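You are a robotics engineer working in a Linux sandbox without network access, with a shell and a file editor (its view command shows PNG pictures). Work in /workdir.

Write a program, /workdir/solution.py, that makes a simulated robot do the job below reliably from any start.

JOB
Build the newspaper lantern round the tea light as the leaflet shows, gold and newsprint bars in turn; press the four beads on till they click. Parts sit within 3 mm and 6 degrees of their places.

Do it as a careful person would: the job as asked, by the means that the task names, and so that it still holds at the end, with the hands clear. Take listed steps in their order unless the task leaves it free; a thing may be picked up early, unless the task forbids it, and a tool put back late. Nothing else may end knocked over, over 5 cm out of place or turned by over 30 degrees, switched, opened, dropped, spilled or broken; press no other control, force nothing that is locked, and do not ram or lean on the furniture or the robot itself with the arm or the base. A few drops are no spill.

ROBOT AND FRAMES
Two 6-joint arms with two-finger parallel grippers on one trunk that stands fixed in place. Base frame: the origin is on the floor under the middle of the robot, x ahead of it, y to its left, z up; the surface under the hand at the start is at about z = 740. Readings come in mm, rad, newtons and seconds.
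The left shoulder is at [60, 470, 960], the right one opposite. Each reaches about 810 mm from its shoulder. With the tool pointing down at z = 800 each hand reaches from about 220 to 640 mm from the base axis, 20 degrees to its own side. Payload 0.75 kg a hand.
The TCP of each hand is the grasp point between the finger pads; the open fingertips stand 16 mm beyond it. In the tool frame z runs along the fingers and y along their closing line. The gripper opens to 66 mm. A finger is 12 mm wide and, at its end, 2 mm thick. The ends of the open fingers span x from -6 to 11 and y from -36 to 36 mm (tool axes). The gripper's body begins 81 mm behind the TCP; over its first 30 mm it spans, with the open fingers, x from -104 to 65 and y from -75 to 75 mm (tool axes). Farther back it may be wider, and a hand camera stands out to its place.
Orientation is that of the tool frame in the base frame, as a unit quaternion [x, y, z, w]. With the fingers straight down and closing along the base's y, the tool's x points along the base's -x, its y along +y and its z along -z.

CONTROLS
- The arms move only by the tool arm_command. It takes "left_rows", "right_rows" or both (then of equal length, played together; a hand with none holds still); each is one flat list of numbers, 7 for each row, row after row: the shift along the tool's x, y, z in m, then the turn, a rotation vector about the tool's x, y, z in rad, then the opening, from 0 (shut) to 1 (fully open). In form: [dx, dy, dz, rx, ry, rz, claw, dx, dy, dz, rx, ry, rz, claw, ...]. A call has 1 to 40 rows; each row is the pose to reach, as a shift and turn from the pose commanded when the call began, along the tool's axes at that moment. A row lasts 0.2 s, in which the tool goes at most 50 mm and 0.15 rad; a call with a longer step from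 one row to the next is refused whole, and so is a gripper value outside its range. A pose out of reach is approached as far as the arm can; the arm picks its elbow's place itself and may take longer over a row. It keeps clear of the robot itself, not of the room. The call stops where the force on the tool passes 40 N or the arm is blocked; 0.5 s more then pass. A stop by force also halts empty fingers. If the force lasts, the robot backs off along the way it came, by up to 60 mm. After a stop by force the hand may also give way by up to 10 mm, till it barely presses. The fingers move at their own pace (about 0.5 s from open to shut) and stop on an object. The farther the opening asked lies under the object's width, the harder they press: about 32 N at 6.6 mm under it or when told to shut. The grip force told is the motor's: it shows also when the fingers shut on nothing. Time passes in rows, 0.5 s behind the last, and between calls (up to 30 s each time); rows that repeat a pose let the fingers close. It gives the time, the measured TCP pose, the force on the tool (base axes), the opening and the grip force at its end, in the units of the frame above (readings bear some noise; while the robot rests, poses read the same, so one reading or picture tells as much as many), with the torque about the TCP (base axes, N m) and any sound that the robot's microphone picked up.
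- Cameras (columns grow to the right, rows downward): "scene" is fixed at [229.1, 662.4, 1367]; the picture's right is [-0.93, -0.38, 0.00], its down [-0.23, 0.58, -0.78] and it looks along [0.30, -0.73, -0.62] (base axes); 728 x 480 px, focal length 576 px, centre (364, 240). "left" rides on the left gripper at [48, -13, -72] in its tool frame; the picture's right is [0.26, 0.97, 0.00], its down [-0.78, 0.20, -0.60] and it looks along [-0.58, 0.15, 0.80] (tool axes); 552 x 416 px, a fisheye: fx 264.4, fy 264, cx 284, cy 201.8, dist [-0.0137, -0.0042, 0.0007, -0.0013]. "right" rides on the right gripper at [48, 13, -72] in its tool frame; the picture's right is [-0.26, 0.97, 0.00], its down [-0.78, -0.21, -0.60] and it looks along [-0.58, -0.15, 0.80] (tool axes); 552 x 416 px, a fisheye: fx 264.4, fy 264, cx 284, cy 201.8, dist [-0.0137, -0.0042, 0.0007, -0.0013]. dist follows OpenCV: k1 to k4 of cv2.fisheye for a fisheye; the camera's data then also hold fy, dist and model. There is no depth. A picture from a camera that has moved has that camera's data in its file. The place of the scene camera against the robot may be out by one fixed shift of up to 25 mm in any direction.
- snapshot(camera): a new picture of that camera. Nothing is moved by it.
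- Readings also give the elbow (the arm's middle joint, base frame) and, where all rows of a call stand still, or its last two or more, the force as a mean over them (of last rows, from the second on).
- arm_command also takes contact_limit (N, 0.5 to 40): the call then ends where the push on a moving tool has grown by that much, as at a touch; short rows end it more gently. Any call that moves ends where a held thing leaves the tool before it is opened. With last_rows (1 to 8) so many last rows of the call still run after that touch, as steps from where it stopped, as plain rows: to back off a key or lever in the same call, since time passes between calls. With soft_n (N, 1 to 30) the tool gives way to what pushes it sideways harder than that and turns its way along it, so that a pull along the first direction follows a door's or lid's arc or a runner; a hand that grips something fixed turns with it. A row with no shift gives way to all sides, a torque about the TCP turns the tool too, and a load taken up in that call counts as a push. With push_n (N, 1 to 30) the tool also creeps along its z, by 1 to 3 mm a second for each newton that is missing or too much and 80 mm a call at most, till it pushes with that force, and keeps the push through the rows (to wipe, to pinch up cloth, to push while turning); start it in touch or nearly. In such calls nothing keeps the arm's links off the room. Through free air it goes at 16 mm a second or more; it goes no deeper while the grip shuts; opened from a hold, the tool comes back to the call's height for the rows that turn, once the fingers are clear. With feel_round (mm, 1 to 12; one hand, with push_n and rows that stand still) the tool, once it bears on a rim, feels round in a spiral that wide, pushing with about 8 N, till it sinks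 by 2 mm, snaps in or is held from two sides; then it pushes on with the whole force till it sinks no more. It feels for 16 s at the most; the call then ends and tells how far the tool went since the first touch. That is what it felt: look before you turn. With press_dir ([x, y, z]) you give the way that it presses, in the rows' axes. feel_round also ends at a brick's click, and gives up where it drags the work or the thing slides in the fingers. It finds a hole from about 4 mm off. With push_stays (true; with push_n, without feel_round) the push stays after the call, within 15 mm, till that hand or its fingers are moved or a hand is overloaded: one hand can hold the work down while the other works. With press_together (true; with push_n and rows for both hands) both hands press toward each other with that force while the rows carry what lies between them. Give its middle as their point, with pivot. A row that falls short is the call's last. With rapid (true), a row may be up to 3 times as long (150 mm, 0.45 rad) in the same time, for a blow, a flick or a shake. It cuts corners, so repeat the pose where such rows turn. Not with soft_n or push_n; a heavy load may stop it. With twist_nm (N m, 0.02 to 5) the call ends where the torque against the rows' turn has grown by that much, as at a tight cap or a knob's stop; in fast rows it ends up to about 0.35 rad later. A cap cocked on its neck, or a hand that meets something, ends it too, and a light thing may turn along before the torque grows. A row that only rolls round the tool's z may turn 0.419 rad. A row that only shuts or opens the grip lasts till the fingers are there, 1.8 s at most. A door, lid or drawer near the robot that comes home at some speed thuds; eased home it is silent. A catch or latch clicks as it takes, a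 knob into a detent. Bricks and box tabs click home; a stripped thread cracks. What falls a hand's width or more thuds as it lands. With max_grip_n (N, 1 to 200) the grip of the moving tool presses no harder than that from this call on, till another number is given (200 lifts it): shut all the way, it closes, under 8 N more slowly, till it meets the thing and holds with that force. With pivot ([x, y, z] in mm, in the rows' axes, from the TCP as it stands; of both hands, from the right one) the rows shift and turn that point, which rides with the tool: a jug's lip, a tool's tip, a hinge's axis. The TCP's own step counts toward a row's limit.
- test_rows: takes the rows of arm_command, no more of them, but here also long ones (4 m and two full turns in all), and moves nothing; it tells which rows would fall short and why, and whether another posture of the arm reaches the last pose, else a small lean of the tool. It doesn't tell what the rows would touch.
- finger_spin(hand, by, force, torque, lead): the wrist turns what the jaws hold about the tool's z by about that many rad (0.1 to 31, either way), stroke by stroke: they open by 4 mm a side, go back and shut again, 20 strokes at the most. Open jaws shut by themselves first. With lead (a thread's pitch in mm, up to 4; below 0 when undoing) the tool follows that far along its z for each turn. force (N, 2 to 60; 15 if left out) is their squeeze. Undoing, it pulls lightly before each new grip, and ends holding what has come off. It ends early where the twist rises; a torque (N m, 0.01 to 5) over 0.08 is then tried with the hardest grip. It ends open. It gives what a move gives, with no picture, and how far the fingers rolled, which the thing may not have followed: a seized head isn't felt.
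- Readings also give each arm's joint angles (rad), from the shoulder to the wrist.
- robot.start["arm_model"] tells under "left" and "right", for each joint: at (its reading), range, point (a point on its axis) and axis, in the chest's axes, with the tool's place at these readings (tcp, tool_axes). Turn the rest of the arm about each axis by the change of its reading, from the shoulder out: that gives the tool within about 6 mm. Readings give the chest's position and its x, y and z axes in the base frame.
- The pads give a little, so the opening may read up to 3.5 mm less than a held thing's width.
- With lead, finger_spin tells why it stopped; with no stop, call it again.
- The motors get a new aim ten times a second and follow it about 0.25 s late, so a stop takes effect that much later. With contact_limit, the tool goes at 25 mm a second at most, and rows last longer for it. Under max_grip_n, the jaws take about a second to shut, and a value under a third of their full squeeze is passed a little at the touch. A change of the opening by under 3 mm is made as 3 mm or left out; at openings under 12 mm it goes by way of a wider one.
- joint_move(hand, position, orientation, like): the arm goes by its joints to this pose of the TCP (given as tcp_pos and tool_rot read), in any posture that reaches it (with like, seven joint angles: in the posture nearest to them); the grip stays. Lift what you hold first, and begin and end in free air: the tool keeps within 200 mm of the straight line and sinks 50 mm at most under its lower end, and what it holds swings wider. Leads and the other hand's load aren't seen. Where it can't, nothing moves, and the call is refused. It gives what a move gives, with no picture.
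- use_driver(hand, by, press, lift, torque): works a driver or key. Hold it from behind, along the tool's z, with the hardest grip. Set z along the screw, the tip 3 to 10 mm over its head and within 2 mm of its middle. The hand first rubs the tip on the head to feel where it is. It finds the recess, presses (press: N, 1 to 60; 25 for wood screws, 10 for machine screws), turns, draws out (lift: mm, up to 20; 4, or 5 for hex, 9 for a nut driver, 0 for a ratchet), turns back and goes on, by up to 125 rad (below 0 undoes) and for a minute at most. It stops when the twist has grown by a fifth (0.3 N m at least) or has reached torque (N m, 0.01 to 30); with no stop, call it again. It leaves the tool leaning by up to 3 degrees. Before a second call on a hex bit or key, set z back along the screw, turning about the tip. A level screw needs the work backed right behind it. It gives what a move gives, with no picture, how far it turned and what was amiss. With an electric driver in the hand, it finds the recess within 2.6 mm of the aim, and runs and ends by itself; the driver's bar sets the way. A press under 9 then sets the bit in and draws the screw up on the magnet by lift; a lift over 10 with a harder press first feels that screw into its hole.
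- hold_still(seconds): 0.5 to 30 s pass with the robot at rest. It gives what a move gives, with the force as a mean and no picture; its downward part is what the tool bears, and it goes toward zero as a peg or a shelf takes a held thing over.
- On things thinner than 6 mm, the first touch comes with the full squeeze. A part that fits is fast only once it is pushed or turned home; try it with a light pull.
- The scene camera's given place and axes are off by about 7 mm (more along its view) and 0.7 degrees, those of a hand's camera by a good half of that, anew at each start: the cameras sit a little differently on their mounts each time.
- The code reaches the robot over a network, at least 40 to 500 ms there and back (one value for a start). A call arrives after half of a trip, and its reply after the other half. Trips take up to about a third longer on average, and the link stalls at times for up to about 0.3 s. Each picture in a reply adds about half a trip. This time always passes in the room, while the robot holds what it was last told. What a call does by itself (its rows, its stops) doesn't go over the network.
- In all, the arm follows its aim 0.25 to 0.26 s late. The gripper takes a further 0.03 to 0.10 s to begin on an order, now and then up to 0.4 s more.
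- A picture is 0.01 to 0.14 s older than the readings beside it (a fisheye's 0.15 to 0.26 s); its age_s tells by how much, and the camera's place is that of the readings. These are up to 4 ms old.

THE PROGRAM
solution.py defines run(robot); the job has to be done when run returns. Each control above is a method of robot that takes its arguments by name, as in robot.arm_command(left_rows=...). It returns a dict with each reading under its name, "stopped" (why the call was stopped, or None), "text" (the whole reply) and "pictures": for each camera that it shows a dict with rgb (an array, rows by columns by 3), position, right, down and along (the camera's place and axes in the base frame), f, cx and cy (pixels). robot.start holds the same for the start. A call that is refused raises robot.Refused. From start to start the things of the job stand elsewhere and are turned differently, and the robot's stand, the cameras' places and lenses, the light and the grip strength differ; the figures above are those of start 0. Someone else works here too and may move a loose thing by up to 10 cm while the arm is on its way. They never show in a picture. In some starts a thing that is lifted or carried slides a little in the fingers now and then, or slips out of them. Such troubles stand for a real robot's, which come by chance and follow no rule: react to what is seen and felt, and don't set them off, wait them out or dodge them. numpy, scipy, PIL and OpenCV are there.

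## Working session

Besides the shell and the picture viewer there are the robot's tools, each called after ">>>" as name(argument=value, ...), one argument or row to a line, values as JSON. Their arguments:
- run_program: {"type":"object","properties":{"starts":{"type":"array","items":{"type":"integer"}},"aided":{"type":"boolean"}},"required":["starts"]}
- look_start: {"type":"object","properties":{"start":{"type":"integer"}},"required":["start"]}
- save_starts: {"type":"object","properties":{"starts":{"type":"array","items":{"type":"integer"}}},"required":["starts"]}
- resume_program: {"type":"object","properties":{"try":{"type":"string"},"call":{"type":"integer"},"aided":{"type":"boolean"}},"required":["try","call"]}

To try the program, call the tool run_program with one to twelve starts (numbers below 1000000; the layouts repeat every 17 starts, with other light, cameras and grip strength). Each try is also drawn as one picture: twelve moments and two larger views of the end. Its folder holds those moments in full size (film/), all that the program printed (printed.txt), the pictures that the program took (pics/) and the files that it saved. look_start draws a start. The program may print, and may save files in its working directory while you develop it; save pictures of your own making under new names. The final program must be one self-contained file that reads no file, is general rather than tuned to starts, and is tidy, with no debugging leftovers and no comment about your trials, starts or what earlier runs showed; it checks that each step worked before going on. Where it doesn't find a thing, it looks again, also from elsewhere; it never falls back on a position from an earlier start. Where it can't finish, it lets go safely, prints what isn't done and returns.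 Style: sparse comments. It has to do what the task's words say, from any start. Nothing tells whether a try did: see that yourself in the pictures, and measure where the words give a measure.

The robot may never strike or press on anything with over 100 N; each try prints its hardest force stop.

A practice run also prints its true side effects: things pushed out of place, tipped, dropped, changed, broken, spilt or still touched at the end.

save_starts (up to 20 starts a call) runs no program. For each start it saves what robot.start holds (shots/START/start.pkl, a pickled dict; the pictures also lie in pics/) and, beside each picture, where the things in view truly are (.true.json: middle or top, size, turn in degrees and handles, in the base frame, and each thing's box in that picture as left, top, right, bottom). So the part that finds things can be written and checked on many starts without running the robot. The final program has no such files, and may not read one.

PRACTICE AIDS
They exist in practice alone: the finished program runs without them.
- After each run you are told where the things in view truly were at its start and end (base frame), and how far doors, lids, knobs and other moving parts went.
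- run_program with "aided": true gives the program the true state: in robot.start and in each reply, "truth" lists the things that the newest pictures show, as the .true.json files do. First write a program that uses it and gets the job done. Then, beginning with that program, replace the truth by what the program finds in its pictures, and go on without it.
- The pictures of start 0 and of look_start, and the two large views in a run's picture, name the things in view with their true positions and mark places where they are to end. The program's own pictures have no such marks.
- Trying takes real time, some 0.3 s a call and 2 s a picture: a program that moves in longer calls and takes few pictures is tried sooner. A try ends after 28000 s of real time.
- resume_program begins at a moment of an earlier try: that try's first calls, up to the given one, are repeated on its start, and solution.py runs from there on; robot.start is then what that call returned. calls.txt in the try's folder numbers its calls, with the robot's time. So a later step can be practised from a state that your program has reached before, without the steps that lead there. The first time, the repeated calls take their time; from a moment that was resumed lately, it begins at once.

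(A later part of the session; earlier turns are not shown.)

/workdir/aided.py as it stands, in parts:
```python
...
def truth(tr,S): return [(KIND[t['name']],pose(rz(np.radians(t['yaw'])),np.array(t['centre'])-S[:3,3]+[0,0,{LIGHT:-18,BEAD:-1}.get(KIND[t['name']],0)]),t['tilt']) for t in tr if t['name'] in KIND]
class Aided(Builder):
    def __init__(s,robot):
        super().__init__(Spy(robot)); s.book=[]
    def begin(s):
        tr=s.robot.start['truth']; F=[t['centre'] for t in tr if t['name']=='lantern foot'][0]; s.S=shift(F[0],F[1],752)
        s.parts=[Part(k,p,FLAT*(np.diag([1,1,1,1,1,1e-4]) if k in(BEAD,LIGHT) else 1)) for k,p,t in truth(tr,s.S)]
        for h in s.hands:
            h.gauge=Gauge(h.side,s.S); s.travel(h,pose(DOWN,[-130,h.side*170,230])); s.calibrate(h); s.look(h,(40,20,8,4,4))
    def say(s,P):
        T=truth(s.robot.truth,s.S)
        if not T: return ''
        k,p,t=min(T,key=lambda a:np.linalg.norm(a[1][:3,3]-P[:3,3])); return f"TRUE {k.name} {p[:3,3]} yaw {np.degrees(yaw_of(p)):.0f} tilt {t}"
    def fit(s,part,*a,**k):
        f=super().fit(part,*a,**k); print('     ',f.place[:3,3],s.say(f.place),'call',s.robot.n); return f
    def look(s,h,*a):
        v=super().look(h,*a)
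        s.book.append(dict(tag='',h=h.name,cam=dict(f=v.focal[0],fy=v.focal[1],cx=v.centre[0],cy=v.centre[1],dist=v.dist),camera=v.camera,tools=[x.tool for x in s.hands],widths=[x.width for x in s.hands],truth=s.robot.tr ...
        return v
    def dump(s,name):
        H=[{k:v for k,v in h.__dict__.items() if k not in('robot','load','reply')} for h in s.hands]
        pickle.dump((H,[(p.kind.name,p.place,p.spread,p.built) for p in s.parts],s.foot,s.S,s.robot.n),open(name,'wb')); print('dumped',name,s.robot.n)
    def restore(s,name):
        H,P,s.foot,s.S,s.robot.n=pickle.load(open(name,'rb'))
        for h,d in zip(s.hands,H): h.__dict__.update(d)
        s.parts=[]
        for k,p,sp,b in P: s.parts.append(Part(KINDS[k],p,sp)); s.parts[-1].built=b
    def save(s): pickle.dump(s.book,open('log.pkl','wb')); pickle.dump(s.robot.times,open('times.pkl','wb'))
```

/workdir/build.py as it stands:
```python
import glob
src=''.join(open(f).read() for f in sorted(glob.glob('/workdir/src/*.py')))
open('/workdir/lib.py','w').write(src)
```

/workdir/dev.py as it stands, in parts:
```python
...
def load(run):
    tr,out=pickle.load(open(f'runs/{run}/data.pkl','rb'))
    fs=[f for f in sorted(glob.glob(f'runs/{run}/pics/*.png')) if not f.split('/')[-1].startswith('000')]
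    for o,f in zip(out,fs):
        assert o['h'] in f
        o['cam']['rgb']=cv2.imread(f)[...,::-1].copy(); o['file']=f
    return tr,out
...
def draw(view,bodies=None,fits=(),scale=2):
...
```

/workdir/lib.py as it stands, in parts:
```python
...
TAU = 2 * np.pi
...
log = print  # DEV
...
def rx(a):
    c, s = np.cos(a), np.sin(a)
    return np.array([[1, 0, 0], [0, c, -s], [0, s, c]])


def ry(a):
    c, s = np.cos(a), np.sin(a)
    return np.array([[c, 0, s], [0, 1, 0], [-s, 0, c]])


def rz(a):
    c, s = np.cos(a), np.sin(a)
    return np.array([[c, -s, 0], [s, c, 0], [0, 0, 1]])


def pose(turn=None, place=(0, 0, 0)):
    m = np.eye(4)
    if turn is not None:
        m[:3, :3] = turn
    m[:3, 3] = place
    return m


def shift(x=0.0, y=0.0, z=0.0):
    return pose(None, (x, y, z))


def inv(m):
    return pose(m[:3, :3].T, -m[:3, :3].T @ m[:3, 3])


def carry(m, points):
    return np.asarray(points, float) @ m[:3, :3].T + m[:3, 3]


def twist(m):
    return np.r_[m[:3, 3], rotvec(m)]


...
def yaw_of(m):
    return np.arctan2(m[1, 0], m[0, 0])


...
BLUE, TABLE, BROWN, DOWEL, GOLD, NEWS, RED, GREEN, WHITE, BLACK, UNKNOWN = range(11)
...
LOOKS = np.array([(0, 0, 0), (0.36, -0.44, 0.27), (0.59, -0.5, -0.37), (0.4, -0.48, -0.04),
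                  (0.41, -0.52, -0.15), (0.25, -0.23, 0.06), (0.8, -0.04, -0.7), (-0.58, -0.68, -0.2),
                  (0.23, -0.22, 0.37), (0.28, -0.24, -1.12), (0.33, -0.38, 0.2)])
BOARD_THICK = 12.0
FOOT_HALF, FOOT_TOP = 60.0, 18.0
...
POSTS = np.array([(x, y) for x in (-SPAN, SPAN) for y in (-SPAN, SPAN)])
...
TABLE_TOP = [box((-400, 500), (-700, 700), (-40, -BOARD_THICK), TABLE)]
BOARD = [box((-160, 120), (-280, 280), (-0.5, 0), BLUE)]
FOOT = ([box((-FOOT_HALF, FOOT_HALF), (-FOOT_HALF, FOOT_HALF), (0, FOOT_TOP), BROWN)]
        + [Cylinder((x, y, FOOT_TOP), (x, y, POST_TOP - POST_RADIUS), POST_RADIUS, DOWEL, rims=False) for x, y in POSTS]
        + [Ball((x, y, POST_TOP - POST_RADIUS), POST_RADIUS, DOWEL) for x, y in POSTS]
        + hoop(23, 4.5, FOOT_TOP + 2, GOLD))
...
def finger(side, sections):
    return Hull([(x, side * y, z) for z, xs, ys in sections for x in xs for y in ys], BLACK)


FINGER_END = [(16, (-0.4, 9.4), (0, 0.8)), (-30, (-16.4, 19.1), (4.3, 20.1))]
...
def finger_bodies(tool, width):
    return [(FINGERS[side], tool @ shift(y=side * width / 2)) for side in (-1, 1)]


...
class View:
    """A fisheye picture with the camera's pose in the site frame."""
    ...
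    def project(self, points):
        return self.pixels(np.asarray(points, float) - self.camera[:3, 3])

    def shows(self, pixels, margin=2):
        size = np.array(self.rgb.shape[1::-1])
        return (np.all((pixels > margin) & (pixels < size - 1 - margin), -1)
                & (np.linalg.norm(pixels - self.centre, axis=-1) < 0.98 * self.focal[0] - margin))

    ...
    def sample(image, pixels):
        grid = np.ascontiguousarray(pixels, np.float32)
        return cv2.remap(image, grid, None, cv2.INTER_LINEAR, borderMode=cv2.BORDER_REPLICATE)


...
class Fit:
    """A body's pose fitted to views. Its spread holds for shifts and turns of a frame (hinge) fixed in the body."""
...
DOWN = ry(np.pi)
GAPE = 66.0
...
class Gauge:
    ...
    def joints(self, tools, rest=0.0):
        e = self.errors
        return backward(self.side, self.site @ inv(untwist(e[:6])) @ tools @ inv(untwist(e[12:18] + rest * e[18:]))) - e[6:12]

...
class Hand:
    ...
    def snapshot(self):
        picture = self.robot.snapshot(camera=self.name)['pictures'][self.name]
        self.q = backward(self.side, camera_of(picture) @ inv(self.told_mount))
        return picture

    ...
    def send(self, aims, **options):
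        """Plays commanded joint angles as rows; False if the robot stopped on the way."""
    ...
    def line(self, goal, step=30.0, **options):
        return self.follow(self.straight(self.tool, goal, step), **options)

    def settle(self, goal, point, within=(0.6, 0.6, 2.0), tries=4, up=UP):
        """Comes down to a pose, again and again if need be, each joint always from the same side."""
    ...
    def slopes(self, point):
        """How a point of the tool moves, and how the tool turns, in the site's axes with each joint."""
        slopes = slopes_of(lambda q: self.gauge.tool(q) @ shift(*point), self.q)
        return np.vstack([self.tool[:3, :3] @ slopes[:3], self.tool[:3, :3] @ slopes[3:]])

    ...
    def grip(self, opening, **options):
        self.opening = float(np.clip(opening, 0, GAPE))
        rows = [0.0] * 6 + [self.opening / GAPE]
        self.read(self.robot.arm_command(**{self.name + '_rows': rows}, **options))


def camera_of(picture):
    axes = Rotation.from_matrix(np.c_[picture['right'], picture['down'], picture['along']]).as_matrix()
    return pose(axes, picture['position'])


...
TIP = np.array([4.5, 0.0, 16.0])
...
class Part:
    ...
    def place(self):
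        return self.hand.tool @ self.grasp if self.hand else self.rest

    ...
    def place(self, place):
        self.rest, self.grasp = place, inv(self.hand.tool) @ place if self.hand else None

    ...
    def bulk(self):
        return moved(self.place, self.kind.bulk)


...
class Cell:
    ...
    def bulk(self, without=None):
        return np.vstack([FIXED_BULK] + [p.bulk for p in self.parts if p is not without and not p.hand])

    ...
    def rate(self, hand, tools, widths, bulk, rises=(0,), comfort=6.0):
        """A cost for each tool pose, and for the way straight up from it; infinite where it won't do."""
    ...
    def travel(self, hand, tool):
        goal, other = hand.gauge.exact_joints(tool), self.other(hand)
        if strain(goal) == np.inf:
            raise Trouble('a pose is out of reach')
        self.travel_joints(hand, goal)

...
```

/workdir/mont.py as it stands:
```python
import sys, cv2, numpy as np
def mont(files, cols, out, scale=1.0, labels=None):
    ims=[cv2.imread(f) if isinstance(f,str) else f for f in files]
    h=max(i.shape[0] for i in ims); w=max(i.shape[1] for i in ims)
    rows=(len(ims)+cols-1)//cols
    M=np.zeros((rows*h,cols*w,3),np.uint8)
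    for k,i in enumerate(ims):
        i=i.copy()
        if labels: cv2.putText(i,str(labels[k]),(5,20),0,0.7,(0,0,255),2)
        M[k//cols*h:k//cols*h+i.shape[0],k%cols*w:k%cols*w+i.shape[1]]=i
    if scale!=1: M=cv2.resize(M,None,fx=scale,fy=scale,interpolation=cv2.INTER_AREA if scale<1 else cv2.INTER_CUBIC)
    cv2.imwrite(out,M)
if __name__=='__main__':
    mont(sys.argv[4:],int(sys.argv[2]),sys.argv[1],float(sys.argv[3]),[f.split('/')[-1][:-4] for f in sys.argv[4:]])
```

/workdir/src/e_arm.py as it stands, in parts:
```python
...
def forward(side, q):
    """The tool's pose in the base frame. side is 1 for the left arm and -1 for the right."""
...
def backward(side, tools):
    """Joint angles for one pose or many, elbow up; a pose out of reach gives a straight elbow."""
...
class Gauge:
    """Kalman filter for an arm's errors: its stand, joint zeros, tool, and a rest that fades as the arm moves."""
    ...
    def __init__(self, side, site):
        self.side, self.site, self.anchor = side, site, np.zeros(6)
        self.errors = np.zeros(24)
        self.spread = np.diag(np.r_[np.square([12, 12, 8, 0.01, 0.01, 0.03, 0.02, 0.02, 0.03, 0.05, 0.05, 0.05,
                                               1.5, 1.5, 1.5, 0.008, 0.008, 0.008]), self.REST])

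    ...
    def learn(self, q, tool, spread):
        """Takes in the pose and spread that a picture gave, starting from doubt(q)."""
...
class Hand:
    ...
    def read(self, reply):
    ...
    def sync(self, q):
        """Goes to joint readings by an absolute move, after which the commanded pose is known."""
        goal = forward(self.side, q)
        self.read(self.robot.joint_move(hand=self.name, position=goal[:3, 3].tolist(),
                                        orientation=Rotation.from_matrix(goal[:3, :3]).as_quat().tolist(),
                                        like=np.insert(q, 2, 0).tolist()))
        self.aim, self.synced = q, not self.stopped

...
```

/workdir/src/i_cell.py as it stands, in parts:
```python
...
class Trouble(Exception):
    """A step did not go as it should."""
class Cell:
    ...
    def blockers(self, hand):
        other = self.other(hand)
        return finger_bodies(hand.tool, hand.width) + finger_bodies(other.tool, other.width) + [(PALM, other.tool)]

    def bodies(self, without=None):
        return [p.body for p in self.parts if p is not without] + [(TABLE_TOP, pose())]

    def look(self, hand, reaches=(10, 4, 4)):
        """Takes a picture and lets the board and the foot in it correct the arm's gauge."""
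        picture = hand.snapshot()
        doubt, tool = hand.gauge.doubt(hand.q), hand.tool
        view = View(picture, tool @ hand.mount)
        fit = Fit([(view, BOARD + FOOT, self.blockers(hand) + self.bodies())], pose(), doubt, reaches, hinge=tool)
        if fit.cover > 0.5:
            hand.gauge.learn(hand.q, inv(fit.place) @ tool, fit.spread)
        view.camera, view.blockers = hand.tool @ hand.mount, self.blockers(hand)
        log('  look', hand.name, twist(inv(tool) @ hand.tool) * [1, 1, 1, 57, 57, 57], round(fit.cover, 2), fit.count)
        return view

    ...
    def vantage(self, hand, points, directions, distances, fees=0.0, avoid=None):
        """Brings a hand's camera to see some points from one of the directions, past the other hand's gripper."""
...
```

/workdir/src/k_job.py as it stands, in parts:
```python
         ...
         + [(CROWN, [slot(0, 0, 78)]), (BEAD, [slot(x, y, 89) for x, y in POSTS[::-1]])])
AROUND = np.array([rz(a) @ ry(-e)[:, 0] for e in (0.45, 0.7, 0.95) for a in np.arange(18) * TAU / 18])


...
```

```bash
cd /workdir; cat > tm2.py <<'E'
import pickle,glob,sys
T=pickle.load(open(glob.glob(f'runs/{sys.argv[1]}*/times.pkl')[0],'rb'))
print(' | '.join(f'{n[0]} {a:.0f}/{0 if t is None else t-l:.1f}' for (n,a,b,t),l in zip(T[1:],[next((x[3] for x in T[:i+1][::-1] if x[3]),0) for i in range(len(T))])))
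E
python tm2.py 019; head -30 runs/019*/printed.txt
```

```text
a 8/6.4 | s 2/0.0 | a 3/2.5 | a 13/1.2 | a 21/1.0 | a 23/1.0 | a 7/1.0 | a 6/1.2 | a 2/1.8 | a 11/9.0 | a 2/1.7 | a 7/5.2 | s 2/0.0 | a 3/2.4 | a 13/1.2 | a 22/1.0 | a 31/1.3 | a 8/1.0 | a 11/1.2 | a 2/1.9 | a 5/5.4 | a 5/4.9 | s 2/0.0 | a 3/2.7 | a 12/1.2 | a 19/1.0 | a 6/1.0 | a 7/1.0 | a 6/1.0 | a 7/1.0 | a 6/1.5 | a 1/1.8 | a 6/5.4 | a 6/5.0 | s 2/0.0 | a 3/2.9 | a 11/1.2 | a 23/1.0 | a 23/0.9 | a 20/1.0 | a 8/1.1 | a 8/0.9 | a 10/1.2 | a 3/1.8
===== 42.0 42.0 left 1.3612649664922014 [ 0.75  0.87  0.95 -0.09  0.86 -2.83] 0.4500064991042046
  look left [ 0.17  0.32  0.36  0.05 -0.12  0.03] 0.96 225
    settle [ 0.11 -0.54 -0.24]
shut 16.1 TRUE bead [42. 42. 91.] yaw -57 tilt 0
6 [-0.2   0.2  -0.22] [ 5.6 -6.3  6.7] 16.1 TRUE bead [42. 43. 91.] yaw -57 tilt 0
  !! arm_command None ['heard: snap']
10 [-0.47  0.45 -2.21] [ 14.3 -13.8  13.6] 16.1 TRUE bead [42. 43. 90.] yaw -56 tilt 1
TRUE bead [42. 43. 90.] yaw -56 tilt 0
===== 42.0 -42.0 right 0.8381079303219661 [ 0.67  0.85  0.99  0.19  0.85 -0.45] 0.45000341694195534
  look right [ 0.5  -0.54 -0.22 -0.03  0.    0.01] 0.93 99
    settle [ 0.29  0.01 -0.65]
shut 16.1 TRUE bead [ 43. -41.  91.] yaw -93 tilt 0
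6 [-0.14 -0.18 -0.51] [10.9  7.4  6.7] 16.1 TRUE bead [ 42. -41.  90.] yaw -94 tilt 1
  !! arm_command None ['heard: snap']
10 [-1.15 -1.31 -4.01] [-2.3 -2.6  3.9] 16.1 TRUE bead [ 42. -42.  90.] yaw -96 tilt 1
TRUE bead [ 42. -42.  90.] yaw -96 tilt 0
===== -42.0 42.0 left 0.5230604665971128 [ 0.74  0.82  1.    0.29  1.11 -0.89] 0.3000002905123998
  look left [ 0.56  0.44 -0.61  0.2   0.05 -0.11] 0.9 132
    settle [-0.67  0.24 -1.17]
shut 16.5 TRUE bead [-43.  42.  91.] yaw 171 tilt 1
6 [ 0.04  0.62 -2.16] [ 8.7 -7.5  7.4] 16.1 TRUE bead [-43.  42.  91.] yaw 160 tilt 0
10 [ 0.05  0.81 -2.27] [-4.6  4.1  6.8] 16.0 TRUE bead [-43.  42.  90.] yaw 160 tilt 0
14 [-0.02  1.24 -2.43] [-13.3  10.4   9.7] 16.0 TRUE bead [-43.  43.  91.] yaw 160 tilt 0
18 [-0.    1.53 -2.54] [-9.3  6.9 14. ] 16.0 TRUE bead [-43.  43.  90.] yaw 160 tilt 0
TRUE bead [-42.  42.  91.] yaw 161 tilt 0
===== -42.0 -42.0 right 0.04651013537703197 [ 0.82  0.8   1.01 -0.02  1.13  0.06] 0.15000498265529916
  look right [ 0.07  0.14 -0.25 -0.06  0.02  0.02] 0.84 132
    settle [ 0.53  0.   -0.19]
shut 16.3 TRUE bead [-42. -42.  91.] yaw 60 tilt 0
6 [-0.2  -0.16 -0.69] [-5.  -4.6  5.6] 16.3 TRUE bead [-42. -42.  91.] yaw 60 tilt 0
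```

```bash
cd /workdir && cat > solution.py <<'E'
import sys; sys.path.insert(0,'/workdir')
from aided import *
def run(robot):
    b=Aided(robot); b.restore('/workdir/runs/017_start0/state6_0.pkl')
    try:
        for n,(x,y) in enumerate(POSTS[[0,3,1,2]]):
            bead=min(b.parts,key=lambda p:np.linalg.norm(p.place[:3,3]-(x,y,91)))
            centre=carry(b.foot,(x,y,91)); h=b.hands[0 if y>0 else 1]; c=TIP+(0,0,6.5)
            out=centre-carry(inv(h.gauge.site),(60,h.side*470,0)); a0=np.arctan2(out[1],out[0])
            cands=[(a0+s*np.pi/2,l) for s in (-1,1) for l in np.arange(-.6,.61,.05)]
            tools=np.array([pose(rz(a)@rx(l)@DOWN,centre)@shift(*-c) for a,l in cands])
            cost=b.rate(h,tools,(12,),b.bulk(bead),(-3,15))+np.array([l*l*6 for a,l in cands]); j=np.argmin(cost); g=tools[j]
            print('=====',x,y,h.name,cands[j],np.min(cost),h.gauge.joints(g))
            h.opening=GAPE; b.travel(h,shift(z=30)@g); b.look(h); h.opening=12; h.line(shift(z=8)@g@shift(z=-4),8)
            h.settle(g@shift(z=-4),c,(1,.8,1.2),3); h.line(g,1.5); print('touch',carry(h.tool,c)-centre,h.width,b.say(bead.place))
            a=h.aim.copy(); tau=-h.slopes(c)[2]/1000; F0=np.array(h.reply[h.name+'_wrist_force'])
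            for f in (10,14,18):
                ok=h.send([a+tau*k/np.array([200,200,200,60,60,20]) for k in ([5,f] if f==10 else [f])])
                print(f,carry(h.tool,c)-centre,np.array(h.reply[h.name+'_wrist_force'])-F0,h.width,b.say(bead.place))
                if 'snap' in h.reply['text'] or not ok: break
            h.line(shift(z=30)@g,20); print(b.say(bead.place))
    finally: b.save()
E
```

```text
(no output)
```

>>> resume_program(
  try="017_start0",
  call=405,
  aided=true,
)

```text
start 0: the program ran to its end; ended at 798 s after 39 calls; force stops 0; side effects: none; picture: runs/020_start0/film.png
truly, at the start (base frame, mm): battery tea light middle [367.0, 43.0, 770.0], turned -70.0 degrees; gold bar middle [474.0, 137.0, 759.0], turned 159.0 degrees; gold bar middle [420.0, -28.0, 759.0], turned 85.0 degrees; newsprint bar middle [573.0, 123.0, 759.0], turned 114.0 degrees; newsprint bar middle [413.0, -165.0, 759.0], turned 0.0 degrees; gold bar middle [413.0, 195.0, 759.0], turned 0.0 degrees; gold bar middle [413.0, -115.0, 759.0], turned 0.0 degrees; newsprint bar middle [416.0, 274.0, 757.0], turned 139.0 degrees; newsprint bar middle [413.0, -265.0, 759.0], turned 0.0 degrees; bangle crown middle [541.0, 243.0, 756.0], turned -94.0 degrees; top bead middle [564.0, -287.0, 760.0], turned 38.0 degrees; top bead middle [351.0, -33.0, 760.0], turned 141.0 degrees; top bead middle [621.0, -203.0, 760.0], turned -69.0 degrees; top bead middle [616.0, -151.0, 760.0], turned -47.0 degrees; lantern foot middle [508.0, -10.0, 797.0], turned -90.0 degrees; blue work board middle [488.0, -10.0, 751.0], turned -90.0 degrees
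truly, at the end (base frame, mm): battery tea light middle [509.0, -10.0, 788.0], turned 31.0 degrees; gold bar middle [551.0, -9.0, 805.0], turned 91.0 degrees; gold bar middle [467.0, -10.0, 777.0], turned 91.0 degrees; newsprint bar middle [507.0, 32.0, 791.0], turned -179.0 degrees; newsprint bar middle [508.0, -52.0, 819.0], turned -179.0 degrees; gold bar middle [466.0, -10.0, 805.0], turned 91.0 degrees; gold bar middle [550.0, -9.0, 777.0], turned 91.0 degrees; newsprint bar middle [507.0, 32.0, 819.0], turned 0.0 degrees; newsprint bar middle [509.0, -52.0, 791.0], turned -179.0 degrees; bangle crown middle [508.0, -9.0, 830.0], turned -89.0 degrees; top bead middle [467.0, -52.0, 843.0], turned 62.0 degrees; top bead middle [466.0, 32.0, 843.0], turned 174.0 degrees; top bead middle [551.0, -51.0, 843.0], turned -95.0 degrees; top bead middle [550.0, 33.0, 843.0], turned -60.0 degrees; lantern foot middle [508.0, -10.0, 797.0], turned -89.0 degrees; blue work board middle [488.0, -10.0, 751.0], turned -90.0 degrees
===== -42.0 -42.0 right (np.float64(-0.7708167522669755), np.float64(0.10000000000000064)) 0.7195624873773043 [ 0.81  0.81  0.96 -0.02  1.21  1.61]
  look right [ 0.76 -0.22 -0.41 -0.19 -0.04 -0.11] 0.98 167
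    settle [-1.07 -0.3  -0.86]
    settle [ 0.23  0.54 -0.89]
touch [0.65 0.44 1.78] 11.6 TRUE bead [-41. -43.  91.] yaw 61 tilt 0
  !! arm_command None ['heard: snap']
10 [ 0.18  0.05 -2.85] [-0.9 -0.5  8.5] 13.9 TRUE bead [-41. -42.  89.] yaw 62 tilt 0
  !! arm_command stopped in row 3 (right hand): the held thing left the tool; the commanded pose is now the measured one []
TRUE bead [-41. -42.  90.] yaw 62 tilt 0
===== 42.0 42.0 left (np.float64(-2.3003470548937877), np.float64(0.45000000000000095)) 1.8140540514476817 [ 0.73  0.85  0.96  0.04  0.86 -1.55]
  look left [ 0.15 -0.39  0.08  0.05 -0.07 -0.  ] 0.9 153
    settle [1.87 0.95 4.77]
    settle [1.13 0.29 2.01]
    settle [-0.5   1.76 -2.03]
touch [ 0.73 -0.6   0.98] 12.2 TRUE bead [42. 42. 91.] yaw -60 tilt 0
10 [ 0.49 -0.5  -0.55] [ 9.3 -7.7 11.6] 13.3 TRUE bead [42. 42. 90.] yaw -60 tilt 0
  !! arm_command None ['heard: snap']
14 [ 0.11 -0.33 -1.57] [ 17.6 -14.9  16.5] 13.9 TRUE bead [42. 42. 90.] yaw -60 tilt 0
  !! arm_command stopped in row 3 (left hand): the held thing left the tool; the commanded pose is now the measured one []
TRUE bead [42. 43. 90.] yaw -60 tilt 0
===== -42.0 42.0 left (np.float64(-2.3944077155829167), np.float64(0.20000000000000073)) 0.8455128098776962 [ 0.82  0.8   1.    0.04  1.13 -1.55]
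  look left [ 0.13 -0.15 -0.4   0.08 -0.04 -0.02] 0.79 143
    settle [-0.06  0.23 -0.42]
touch [ 0.68 -0.16  1.24] 12.5 TRUE bead [-42.  42.  91.] yaw 173 tilt 0
  !! arm_command None ['heard: snap']
10 [ 0.92 -0.56 -3.12] [ 23.3 -25.5  16.8] 14.8 TRUE bead [-42.  42.  90.] yaw 174 tilt 0
  !! arm_command stopped in row 3 (left hand): the held thing left the tool; the commanded pose is now the measured one []
TRUE bead [-42.  42.  90.] yaw 174 tilt 0
===== 42.0 -42.0 right (np.float64(-0.8643732202020497), np.float64(0.35000000000000087)) 1.517702559022005 [ 0.72  0.86  0.92 -0.02  0.96  1.61]
  look right [-0.39  0.03 -0.19  0.06  0.07 -0.03] 0.93 167
    settle [-1.12  1.39 -2.27]
    settle [ 0.57 -0.36 -2.07]
    settle [-0.02 -0.77 -1.94]
touch [-0.83 -1.54  1.42] 12.2 TRUE bead [ 43. -41.  91.] yaw -95 tilt 1
  !! arm_command None ['heard: snap']
10 [-0.94 -1.32 -0.51] [22.7 20.3 12.9] 12.7 TRUE bead [ 43. -41.  90.] yaw -95 tilt 1
TRUE bead [ 43. -41.  90.] yaw -95 tilt 0
```

```bash
cd /workdir; python tm2.py 020
```

```text
s 2/0.0 | a 2/1.8 | a 2/2.0 | a 3/2.0 | a 3/1.4 | a 13/1.4 | a 25/2.0 | j 1/1.0 | a 5/5.1 | a 6/5.5 | s 2/0.0 | a 2/1.9 | a 2/2.1 | a 2/1.9 | a 5/2.0 | a 21/1.5 | a 19/1.2 | a 16/1.0 | a 11/1.8 | j 1/1.1 | a 3/2.4 | s 2/0.0 | a 2/1.9 | a 2/2.0 | a 6/1.5 | a 27/1.6 | a 12/2.0 | j 1/1.0 | a 5/5.0 | a 7/5.3 | s 2/0.0 | a 2/1.7 | a 6/2.0 | a 8/2.2 | a 15/2.2 | a 8/1.3 | a 13/1.3 | a 13/1.4
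```

```bash
cd /workdir
cat > src/j_find.py <<'E'


# ---------------------------------------------------------------- finding things

def plane(xs, ys, z):
    """Points of a level plane as a picture: x along the rows, y down the columns."""
    return np.stack(np.broadcast_arrays(xs[None, :], ys[:, None], float(z)), -1)


def likeness(view, stuff, tolerance=0.16):
    return np.exp(-0.5 * np.sum((view.looks[..., :2] - view.blue[:2] - LOOKS[stuff, :2]) ** 2, -1) / tolerance ** 2)


def find_site(views):
    """The rough pose of the board and the foot, from views whose cameras are given in the base frame."""
    xs, ys, table = np.arange(0, 1000, 5.0), np.arange(-800, 800, 5.0), 740 + BOARD_THICK
    maps = np.zeros((len(ys), len(xs), 2), np.float32)
    for view in views:
        for k, (stuff, z) in enumerate(((BLUE, table), (BROWN, table + FOOT_TOP))):
            pixels = view.project(plane(xs, ys, z))
            lit = view.looks[..., 2] > view.blue[2] - 0.95
            maps[..., k] += view.sample(np.float32(lit * (likeness(view, stuff, 0.12) - 0.3)), pixels) * view.shows(pixels)
    best = (-np.inf,)
    for yaw in np.arange(-0.4, 0.41, 0.05):
        x, y, _ = np.moveaxis(plane(np.arange(-250, 251, 5.0), np.arange(-380, 381, 5.0), 0) @ rz(yaw), -1, 0)
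        foot, out = np.maximum(np.abs(x), np.abs(y)) < FOOT_HALF, np.maximum(np.abs(x + 20) - 140, np.abs(y) - 280)
        pattern = np.float32(np.dstack([(out < 0) * 1.0 - (out > 0) * (out < 50) - 4 * foot, 3 * foot]))
        _, score, _, (i, j) = cv2.minMaxLoc(cv2.matchTemplate(maps, pattern, cv2.TM_CCORR))
        best = max(best, (score, yaw, xs[i] + 250, ys[j] + 380))
    return pose(rz(best[1]), (*best[2:], table))


class Finder(Cell):
    def calibrate(self, hand):
        """Finds how the camera truly sits on the hand, from pictures of the fingers at two openings."""
        shots = [(self.robot.start['pictures'][hand.name], hand.width)]
        hand.grip(30)
        shots.append((hand.snapshot(), hand.width))
        hand.grip(GAPE)
        sights = [(View(picture, hand.mount),
                   [finger(side, [(z, xs, np.add(ys, width / 2)) for z, xs, ys in FINGER_END]) for side in (-1, 1)], [])
                  for picture, width in shots]
        fit = Fit(sights, pose(), [3] * 3 + [0.005] * 3, (25, 10, 4, 4))
        log('calibrate', twist(fit.place), fit.cover)
        hand.mount = inv(fit.place) @ hand.mount
E
python build.py
cat > t14.py <<'E'
from dev import *
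import json,time
ims=[]
for st in range(17):
    s=pickle.load(open(f'shots/{st}/start.pkl','rb')); tr=json.load(open(f'shots/{st}/pics/000_scene.true.json'))['things']
    F=[t['centre'] for t in tr if t['name']=='lantern foot'][0]; out=[]
    for n in('left','right'):
        p=s['pictures'][n]; v=View(p,camera_of(p)); S=find_site([v]); v.camera=inv(S)@v.camera
        tool=inv(S)@pose(Rotation.from_quat(s[n+'_tool_rot']).as_matrix(),s[n+'_tcp_pos'])
        f=Fit([(v,BOARD+FOOT,finger_bodies(tool,66)+[(TABLE_TOP,pose())])],pose(),[20,20,20,.08,.08,.08],(40,20,8,4,4),hinge=tool)
        out+=[(S[:2,3]-F[:2]),round(yaw_of(S),2),round(f.cover,2),f.count,twist(inv(tool)@inv(f.place)@tool)*[1,1,1,57,57,57],'|']
        if st in(1,5,9): v.camera=inv(f.place)@v.camera; ims.append(draw(v,[(BOARD+FOOT,pose())],scale=1))
    print(st,F[:2],*out)
mont(ims,3,'v/m.png')
E
sed -i 's/^KIND=.*//; /^def true_parts/,$d' dev.py; python t14.py
```

```text
0 [508.0, -10.0] [-13. -10.] 0.05 0.95 152 [ 10.85 -16.14   1.23  -2.55  -1.81  -1.91] | [17. 10.] -0.05 0.94 200 [-14.41  13.44  -3.29   1.66   2.51   1.48] |
1 [458.0, -60.0] [-3.  0.] -0.0 0.89 218 [ 3.39 -0.1   1.44  0.47 -0.59 -0.76] | [ -3. -20.] 0.05 0.91 158 [ -2.86 -21.37   1.38  -3.07   0.09  -1.29] |
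2 [508.0, -10.0] [ -3. -10.] -0.05 0.91 178 [-8.48  0.49 -2.47 -0.63  1.31  1.3 ] | [-13.   0.] -0.1 0.96 150 [23.9  18.38  0.17  2.5  -3.44  1.53] |
3 [458.0, -60.0] [-13.  25.] 0.05 0.94 125 [14.66  4.72 -0.32  1.07 -2.68  0.29] | [-3. 15.] -0.1 0.98 153 [18.35 26.3  -5.99  3.43 -2.55  1.71] |
4 [508.0, -10.0] [-8.  5.] -0.0 0.89 153 [11.33  3.44  0.07  0.15 -1.23 -0.32] | [-13. -25.] 0.05 0.87 140 [ -4.78 -24.63   4.17  -3.02   0.42  -1.37] |
5 [458.0, -60.0] [17. 30.] 0.05 0.92 158 [-0.77 19.99 -4.55  3.22 -0.06  1.  ] | [  7. -15.] 0.1 0.96 183 [-10.77 -26.06  -1.25  -3.84   1.79  -0.91] |
6 [458.0, -60.0] [-8.  5.] -0.1 0.98 158 [-4.81 12.17 -3.22  2.34  1.08  0.86] | [ 12. -35.] 0.15 0.89 185 [-17.75 -40.68  -7.3   -6.17   3.35  -4.2 ] |
7 [458.0, -60.0] [-3. 15.] -0.1 0.92 150 [-6.37 23.71 -2.78  3.72  1.11  0.96] | [ -8. -10.] -0.0 0.95 214 [ 8.1  -4.02 -4.68 -0.09 -0.71  0.29] |
8 [458.0, -10.0] [ -8. -10.] 0.05 0.94 189 [  9.65 -14.37   6.44  -1.8   -1.65  -1.12] | [2. 5.] -0.05 0.97 166 [12.83  9.31 -6.24  1.58 -1.63  0.55] |
9 [458.0, -60.0] [-3. 15.] -0.0 0.95 188 [ 4.3  10.96  1.08  1.92 -0.36  0.19] | [  7. -10.] -0.05 0.92 230 [-5.   -4.51  0.64 -0.99  0.9   1.13] |
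10 [408.0, -110.0] [12. 10.] 0.05 0.91 180 [-0.67  6.15 -4.13  0.77  0.81 -1.14] | [-18.  15.] -0.0 0.9 135 [18.23 13.61  1.53  3.08 -3.51  1.23] |
11 [458.0, -60.0] [-3.  0.] -0.0 0.94 147 [ 2.54  1.56 -5.43  0.33  0.5  -0.31] | [-18.  10.] -0.0 0.94 223 [13.24 10.02  1.25  1.48 -1.9   0.39] |
12 [458.0, -10.0] [-3. 10.] -0.0 0.93 187 [ 3.88  7.64  0.13  1.02 -0.16  0.43] | [ 7. 15.] 0.05 0.89 129 [ -8.31   3.78 -13.84   0.8    1.88   0.22] |
13 [508.0, -10.0] [7. 0.] -0.05 0.94 181 [-15.31  14.37  -2.96   1.44   1.95   0.6 ] | [-13.  -5.] 0.05 0.96 174 [ 2.64 -9.08  4.98 -0.4  -1.78 -2.32] |
14 [458.0, -60.0] [-8. 10.] -0.15 0.96 156 [-9.57 21.92 -1.97  4.39  1.41  2.66] | [ -8. -35.] -0.0 0.98 149 [  4.97 -23.87  -6.9   -1.76  -0.62  -0.55] |
15 [508.0, -10.0] [-13. -20.] -0.0 0.96 159 [  7.28 -14.2    3.54  -2.73  -1.13  -0.68] | [-8. 15.] -0.0 0.95 139 [ 3.44 10.81  2.24  1.95 -1.   -0.34] |
16 [508.0, -10.0] [  2. -30.] 0.05 0.93 129 [  7.45 -35.52  -4.15  -5.07  -1.64  -1.62] | [-13.  20.] 0.05 0.95 224 [ 3.08  7.77  6.33  1.21 -0.7  -0.3 ] |
```

View /workdir/v/m.png

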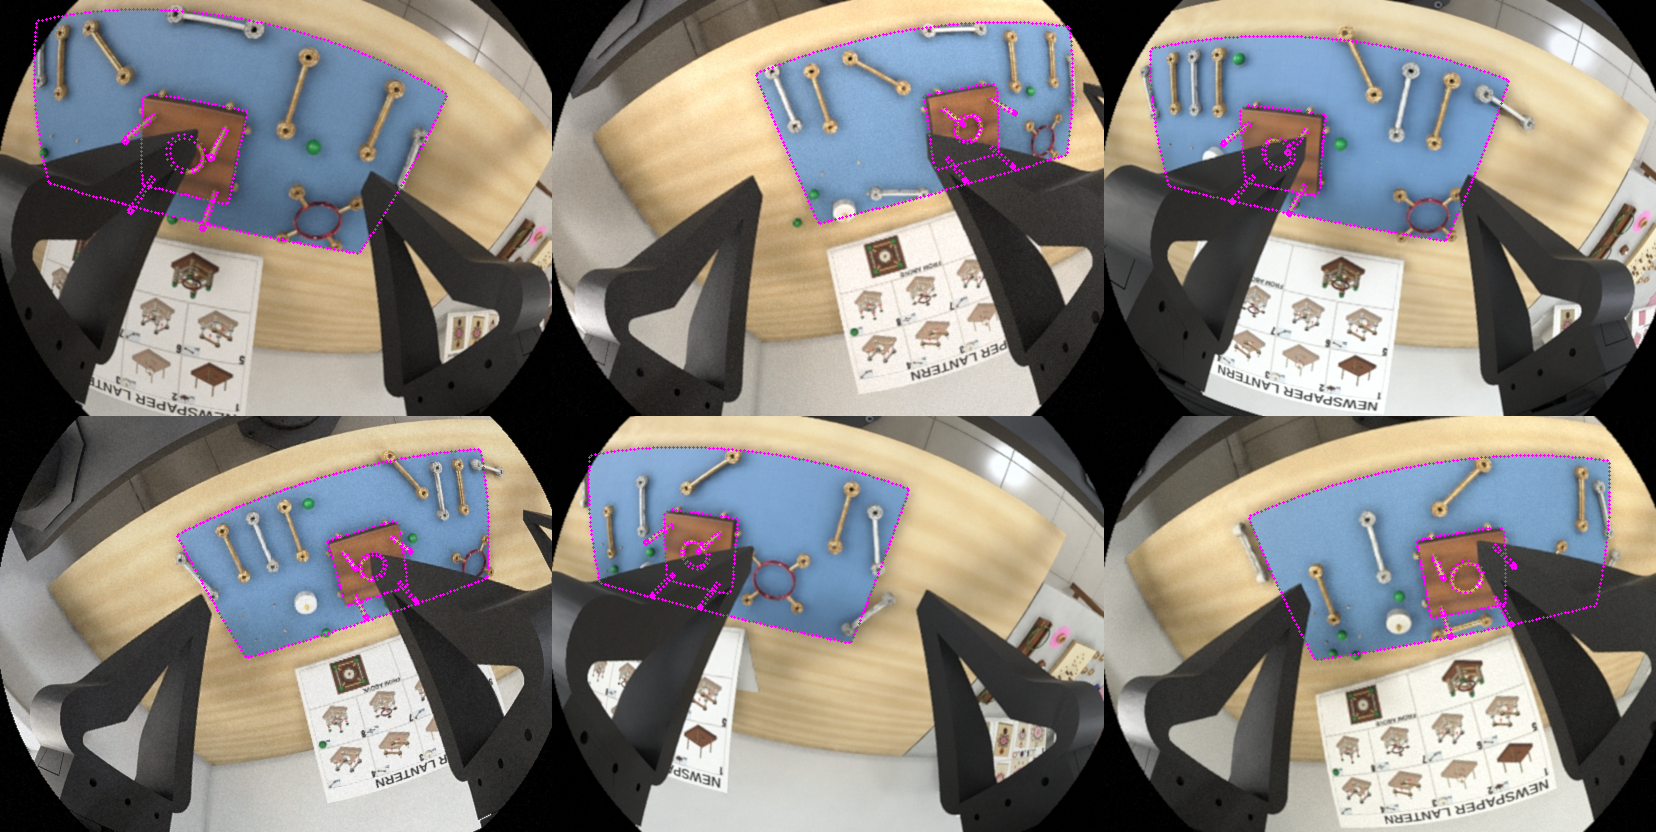

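```bash
cd /workdir && python - <<'E'
s=open('src/e_arm.py').read()
s=s.replace("np.square([12, 12, 8, 0.01, 0.01, 0.03, 0.02,","np.square([25, 25, 8, 0.01, 0.01, 0.1, 0.02,")
open('src/e_arm.py','w').write(s)
s=open('src/i_cell.py').read()
s=s.replace('''    def look(self, hand, reaches=(10, 4, 4)):
        """Takes a picture and lets the board and the foot in it correct the arm's gauge."""
        picture = hand.snapshot()
        doubt, tool = hand.gauge.doubt(hand.q), hand.tool
        view = View(picture, tool @ hand.mount)
        fit = Fit([(view, BOARD + FOOT, self.blockers(hand) + self.bodies())], pose(), doubt, reaches, hinge=tool)
        if fit.cover > 0.5:
            hand.gauge.learn(hand.q, inv(fit.place) @ tool, fit.spread)
        view.camera, view.blockers = hand.tool @ hand.mount, self.blockers(hand)
''','''    def look(self, hand, picture=None):
        """Takes a picture and lets the board and the foot in it correct the arm's gauge."""
        picture = picture or hand.snapshot()
        doubt, tool = hand.gauge.doubt(hand.q), hand.tool
        view = View(picture, tool @ hand.mount)
        sights = [(view, BOARD + FOOT, self.blockers(hand) + self.bodies())]
        sure = np.diag(doubt)[:3].max() < 5
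        for reaches in ((10, 4, 4), (40, 20, 8, 4, 4))[not sure:]:
            fit = Fit(sights, pose(), doubt, reaches, hinge=tool)
            view.trusted = fit.cover > 0.6 and fit.count > 15
            if view.trusted:
                hand.gauge.learn(hand.q, inv(fit.place) @ tool, fit.spread)
                break
        view.camera, view.blockers = hand.tool @ hand.mount, self.blockers(hand)
''')
open('src/i_cell.py','w').write(s)
s=open('src/j_find.py').read()
s+='''
    def locate(self, hand):
        """Finds the board and the foot with one hand's camera, from the start or else from higher up."""
        picture = self.robot.start['pictures'][hand.name]
        for x, y in ((300, 150), (400, 250), (400, 60), (None, None)):
            hand.gauge = Gauge(hand.side, find_site([View(picture, forward(hand.side, hand.q) @ hand.mount)]))
            if self.look(hand, picture).trusted:
                return
            if x:
                hand.sync(backward(hand.side, pose(ry(-0.25) @ DOWN, (x, hand.side * (y + 60), 1060))))
                picture = hand.snapshot()
        raise Trouble('the board with the foot is not to be seen')

    def survey(self):
        views = []
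        for hand in self.hands:
            for x, y in ((-90, 85), (70, 85), (70, 235), (-90, 235)):
                self.vantage(hand, np.array([(x, hand.side * y, 0.0)]), STEEP, (225, 255), 6 * (1 - STEEP[:, 2]))
                views.append(self.look(hand))
        return views
'''
s=s.replace("class Finder(Cell):","""def dome(elevations, count):
    return np.array([rz(a) @ ry(-e)[:, 0] for e in elevations for a in np.arange(count) * TAU / count])


STEEP, AROUND = dome((0.85, 1.1, 1.4), 8), dome((0.45, 0.7, 0.95), 18)


class Finder(Cell):""")
open('src/j_find.py','w').write(s)
s=open('src/k_job.py').read()
s=s.replace("AROUND = np.array([rz(a) @ ry(-e)[:, 0] for e in (0.45, 0.7, 0.95) for a in np.arange(18) * TAU / 18])\n","")
open('src/k_job.py','w').write(s)
s=open('aided.py').read()
a=s.index("        for h in s.hands:\n            h.gauge=Gauge"); b=s.index("    def say(")
s=s[:a]+"        for h in s.hands: s.calibrate(h); s.locate(h)\n"+s[b:]
s=s.replace("s.book.append(dict(tag='',","s.book.append(dict(tag='',rgb=v.rgb.astype('u1') if s.keep else None,")
s=s.replace("class Aided(Builder):\n","class Aided(Builder):\n    keep=False\n")
open('aided.py','w').write(s)
E
python build.py
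cat > solution.py <<'E'
import sys; sys.path.insert(0,'/workdir')
from aided import *
def run(robot):
    b=Aided(robot); b.keep=True
    try:
        b.begin(); b.parts=[]; b.survey()
    finally: b.save(); pickle.dump((b.S,robot.start['truth']),open('truth.pkl','wb'))
E
```

```text
(no output)
```

>>> run_program(
  starts=[6],
  aided=true,
)

```text
start 6: the program ran to its end; ended at 32 s after 24 calls; force stops 0; side effects: none; picture: runs/021_start6/film.png
truly, at the start (base frame, mm): battery tea light middle [485.0, -176.0, 770.0], turned -15.0 degrees; gold bar middle [359.0, 132.0, 759.0], turned -178.0 degrees; gold bar middle [314.0, -257.0, 759.0], turned -91.0 degrees; newsprint bar middle [363.0, 95.0, 759.0], turned 0.0 degrees; newsprint bar middle [554.0, -57.0, 759.0], turned -76.0 degrees; gold bar middle [599.0, 99.0, 750.0], turned -90.0 degrees; gold bar middle [331.0, -84.0, 759.0], turned -153.0 degrees; newsprint bar middle [511.0, 227.0, 757.0], turned 62.0 degrees; newsprint bar middle [457.0, -347.0, 756.0], turned -164.0 degrees; bangle crown middle [485.0, 90.0, 756.0], turned 7.0 degrees; top bead middle [332.0, -355.0, 748.0], turned -136.0 degrees; top bead middle [441.0, -248.0, 760.0], turned -58.0 degrees; top bead middle [322.0, -174.0, 760.0], turned 110.0 degrees; top bead middle [571.0, -282.0, 760.0], turned 75.0 degrees; lantern foot middle [458.0, -60.0, 797.0], turned -90.0 degrees; blue work board middle [438.0, -60.0, 751.0], turned -90.0 degrees
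truly, at the end (base frame, mm): battery tea light middle [485.0, -176.0, 770.0], turned -15.0 degrees; gold bar middle [359.0, 132.0, 759.0], turned -178.0 degrees; gold bar middle [314.0, -257.0, 759.0], turned -91.0 degrees; newsprint bar middle [363.0, 95.0, 759.0], turned 0.0 degrees; newsprint bar middle [554.0, -57.0, 759.0], turned -76.0 degrees; gold bar middle [599.0, 99.0, 750.0], turned -90.0 degrees; gold bar middle [331.0, -84.0, 759.0], turned -153.0 degrees; newsprint bar middle [511.0, 227.0, 757.0], turned 62.0 degrees; newsprint bar middle [457.0, -347.0, 756.0], turned -164.0 degrees; bangle crown middle [485.0, 90.0, 756.0], turned 7.0 degrees; top bead middle [332.0, -355.0, 748.0], turned -136.0 degrees; top bead middle [441.0, -248.0, 760.0], turned -58.0 degrees; top bead middle [322.0, -174.0, 760.0], turned 110.0 degrees; top bead middle [571.0, -282.0, 760.0], turned 75.0 degrees; lantern foot middle [458.0, -60.0, 797.0], turned -90.0 degrees; blue work board middle [438.0, -60.0, 751.0], turned -90.0 degrees
calibrate [-3.64  2.53  0.53 -0.    0.   -0.  ] 0.6055979643765903
  look left [-3.   14.72 -1.95  2.36  1.07  0.66] 1.0 183
calibrate [-5.66 -3.75  2.59  0.    0.   -0.  ] 0.6266666666666667
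  look right [-18.71 -38.03  -3.74  -5.85   3.29  -4.37] 0.99 189
  vantage 0.4 [0.85 0.7  1.09 0.17 1.42 0.71]
  look left [ 5.64 -2.56  1.69 -0.71  0.34 -0.05] 0.97 222
  vantage 0.54 [0.67 0.71 1.14 0.28 0.98 2.  ]
  look left [ 1.47  1.54  1.41 -0.34  0.03  0.02] 0.85 265
  vantage 0.43 [0.34 0.7  1.14 0.42 1.32 1.73]
  look left [ 0.37 -1.05 -0.24  0.05 -0.15  0.02] 0.93 117
  vantage 0.42 [0.67 0.45 1.51 0.13 1.35 1.33]
  look left [-0.85 -0.3  -0.63  0.21 -0.2  -0.13] 0.99 93
  vantage 0.38 [0.68 0.44 1.56 0.1  1.26 0.53]
  look right [-1.03 -0.2  -1.63  0.05  0.21  0.38] 0.89 221
  vantage 0.42 [0.46 0.73 1.1  0.24 1.31 1.07]
  look right [0.22 0.05 1.54 0.14 0.41 0.18] 0.82 202
  vantage 0.39 [0.18 0.58 1.36 0.24 1.3  0.76]
  look right [-1.74  3.71 -0.74 -0.17 -0.   -0.11] 0.88 106
  vantage 0.39 [ 0.47  0.56  1.42 -0.05  1.63  0.41]
  look right [-1.09  0.59  0.32  0.   -0.1   0.22] 0.9 139
```

```bash
cd /workdir; python tm2.py 021; python -c "
import pickle; from mont import *
L=pickle.load(open('runs/021_start6/log.pkl','rb')); mont([l['rgb'][...,::-1] for l in L[2:]],4,'v/m.png',0.8); print([l['camera'][:3,3].round() for l in L])"
```

```text
s 2/0.0 | a 1/1.3 | a 1/1.3 | s 1/0.0 | a 1/1.3 | j 1/1.1 | a 3/2.9 | s 2/0.0 | a 5/4.9 | s 2/0.0 | a 3/3.0 | s 2/0.0 | a 3/2.9 | s 3/0.0 | j 1/1.2 | a 3/2.3 | s 1/0.0 | a 3/3.2 | s 2/0.0 | a 3/2.7 | s 1/0.0 | a 3/2.8 | s 2/0.0
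[array([-180.,  172.,  345.]), array([-138., -110.,  341.]), array([-124.,  108.,  220.]), array([ 41., 111., 218.]), array([100., 261., 223.]), array([-88., 197., 230.]), array([-113., -112.,  225.]), array([  43., -110.,  221.]), array([  46., -260.,  228.]), array([ -61., -208.,  229.])]
```

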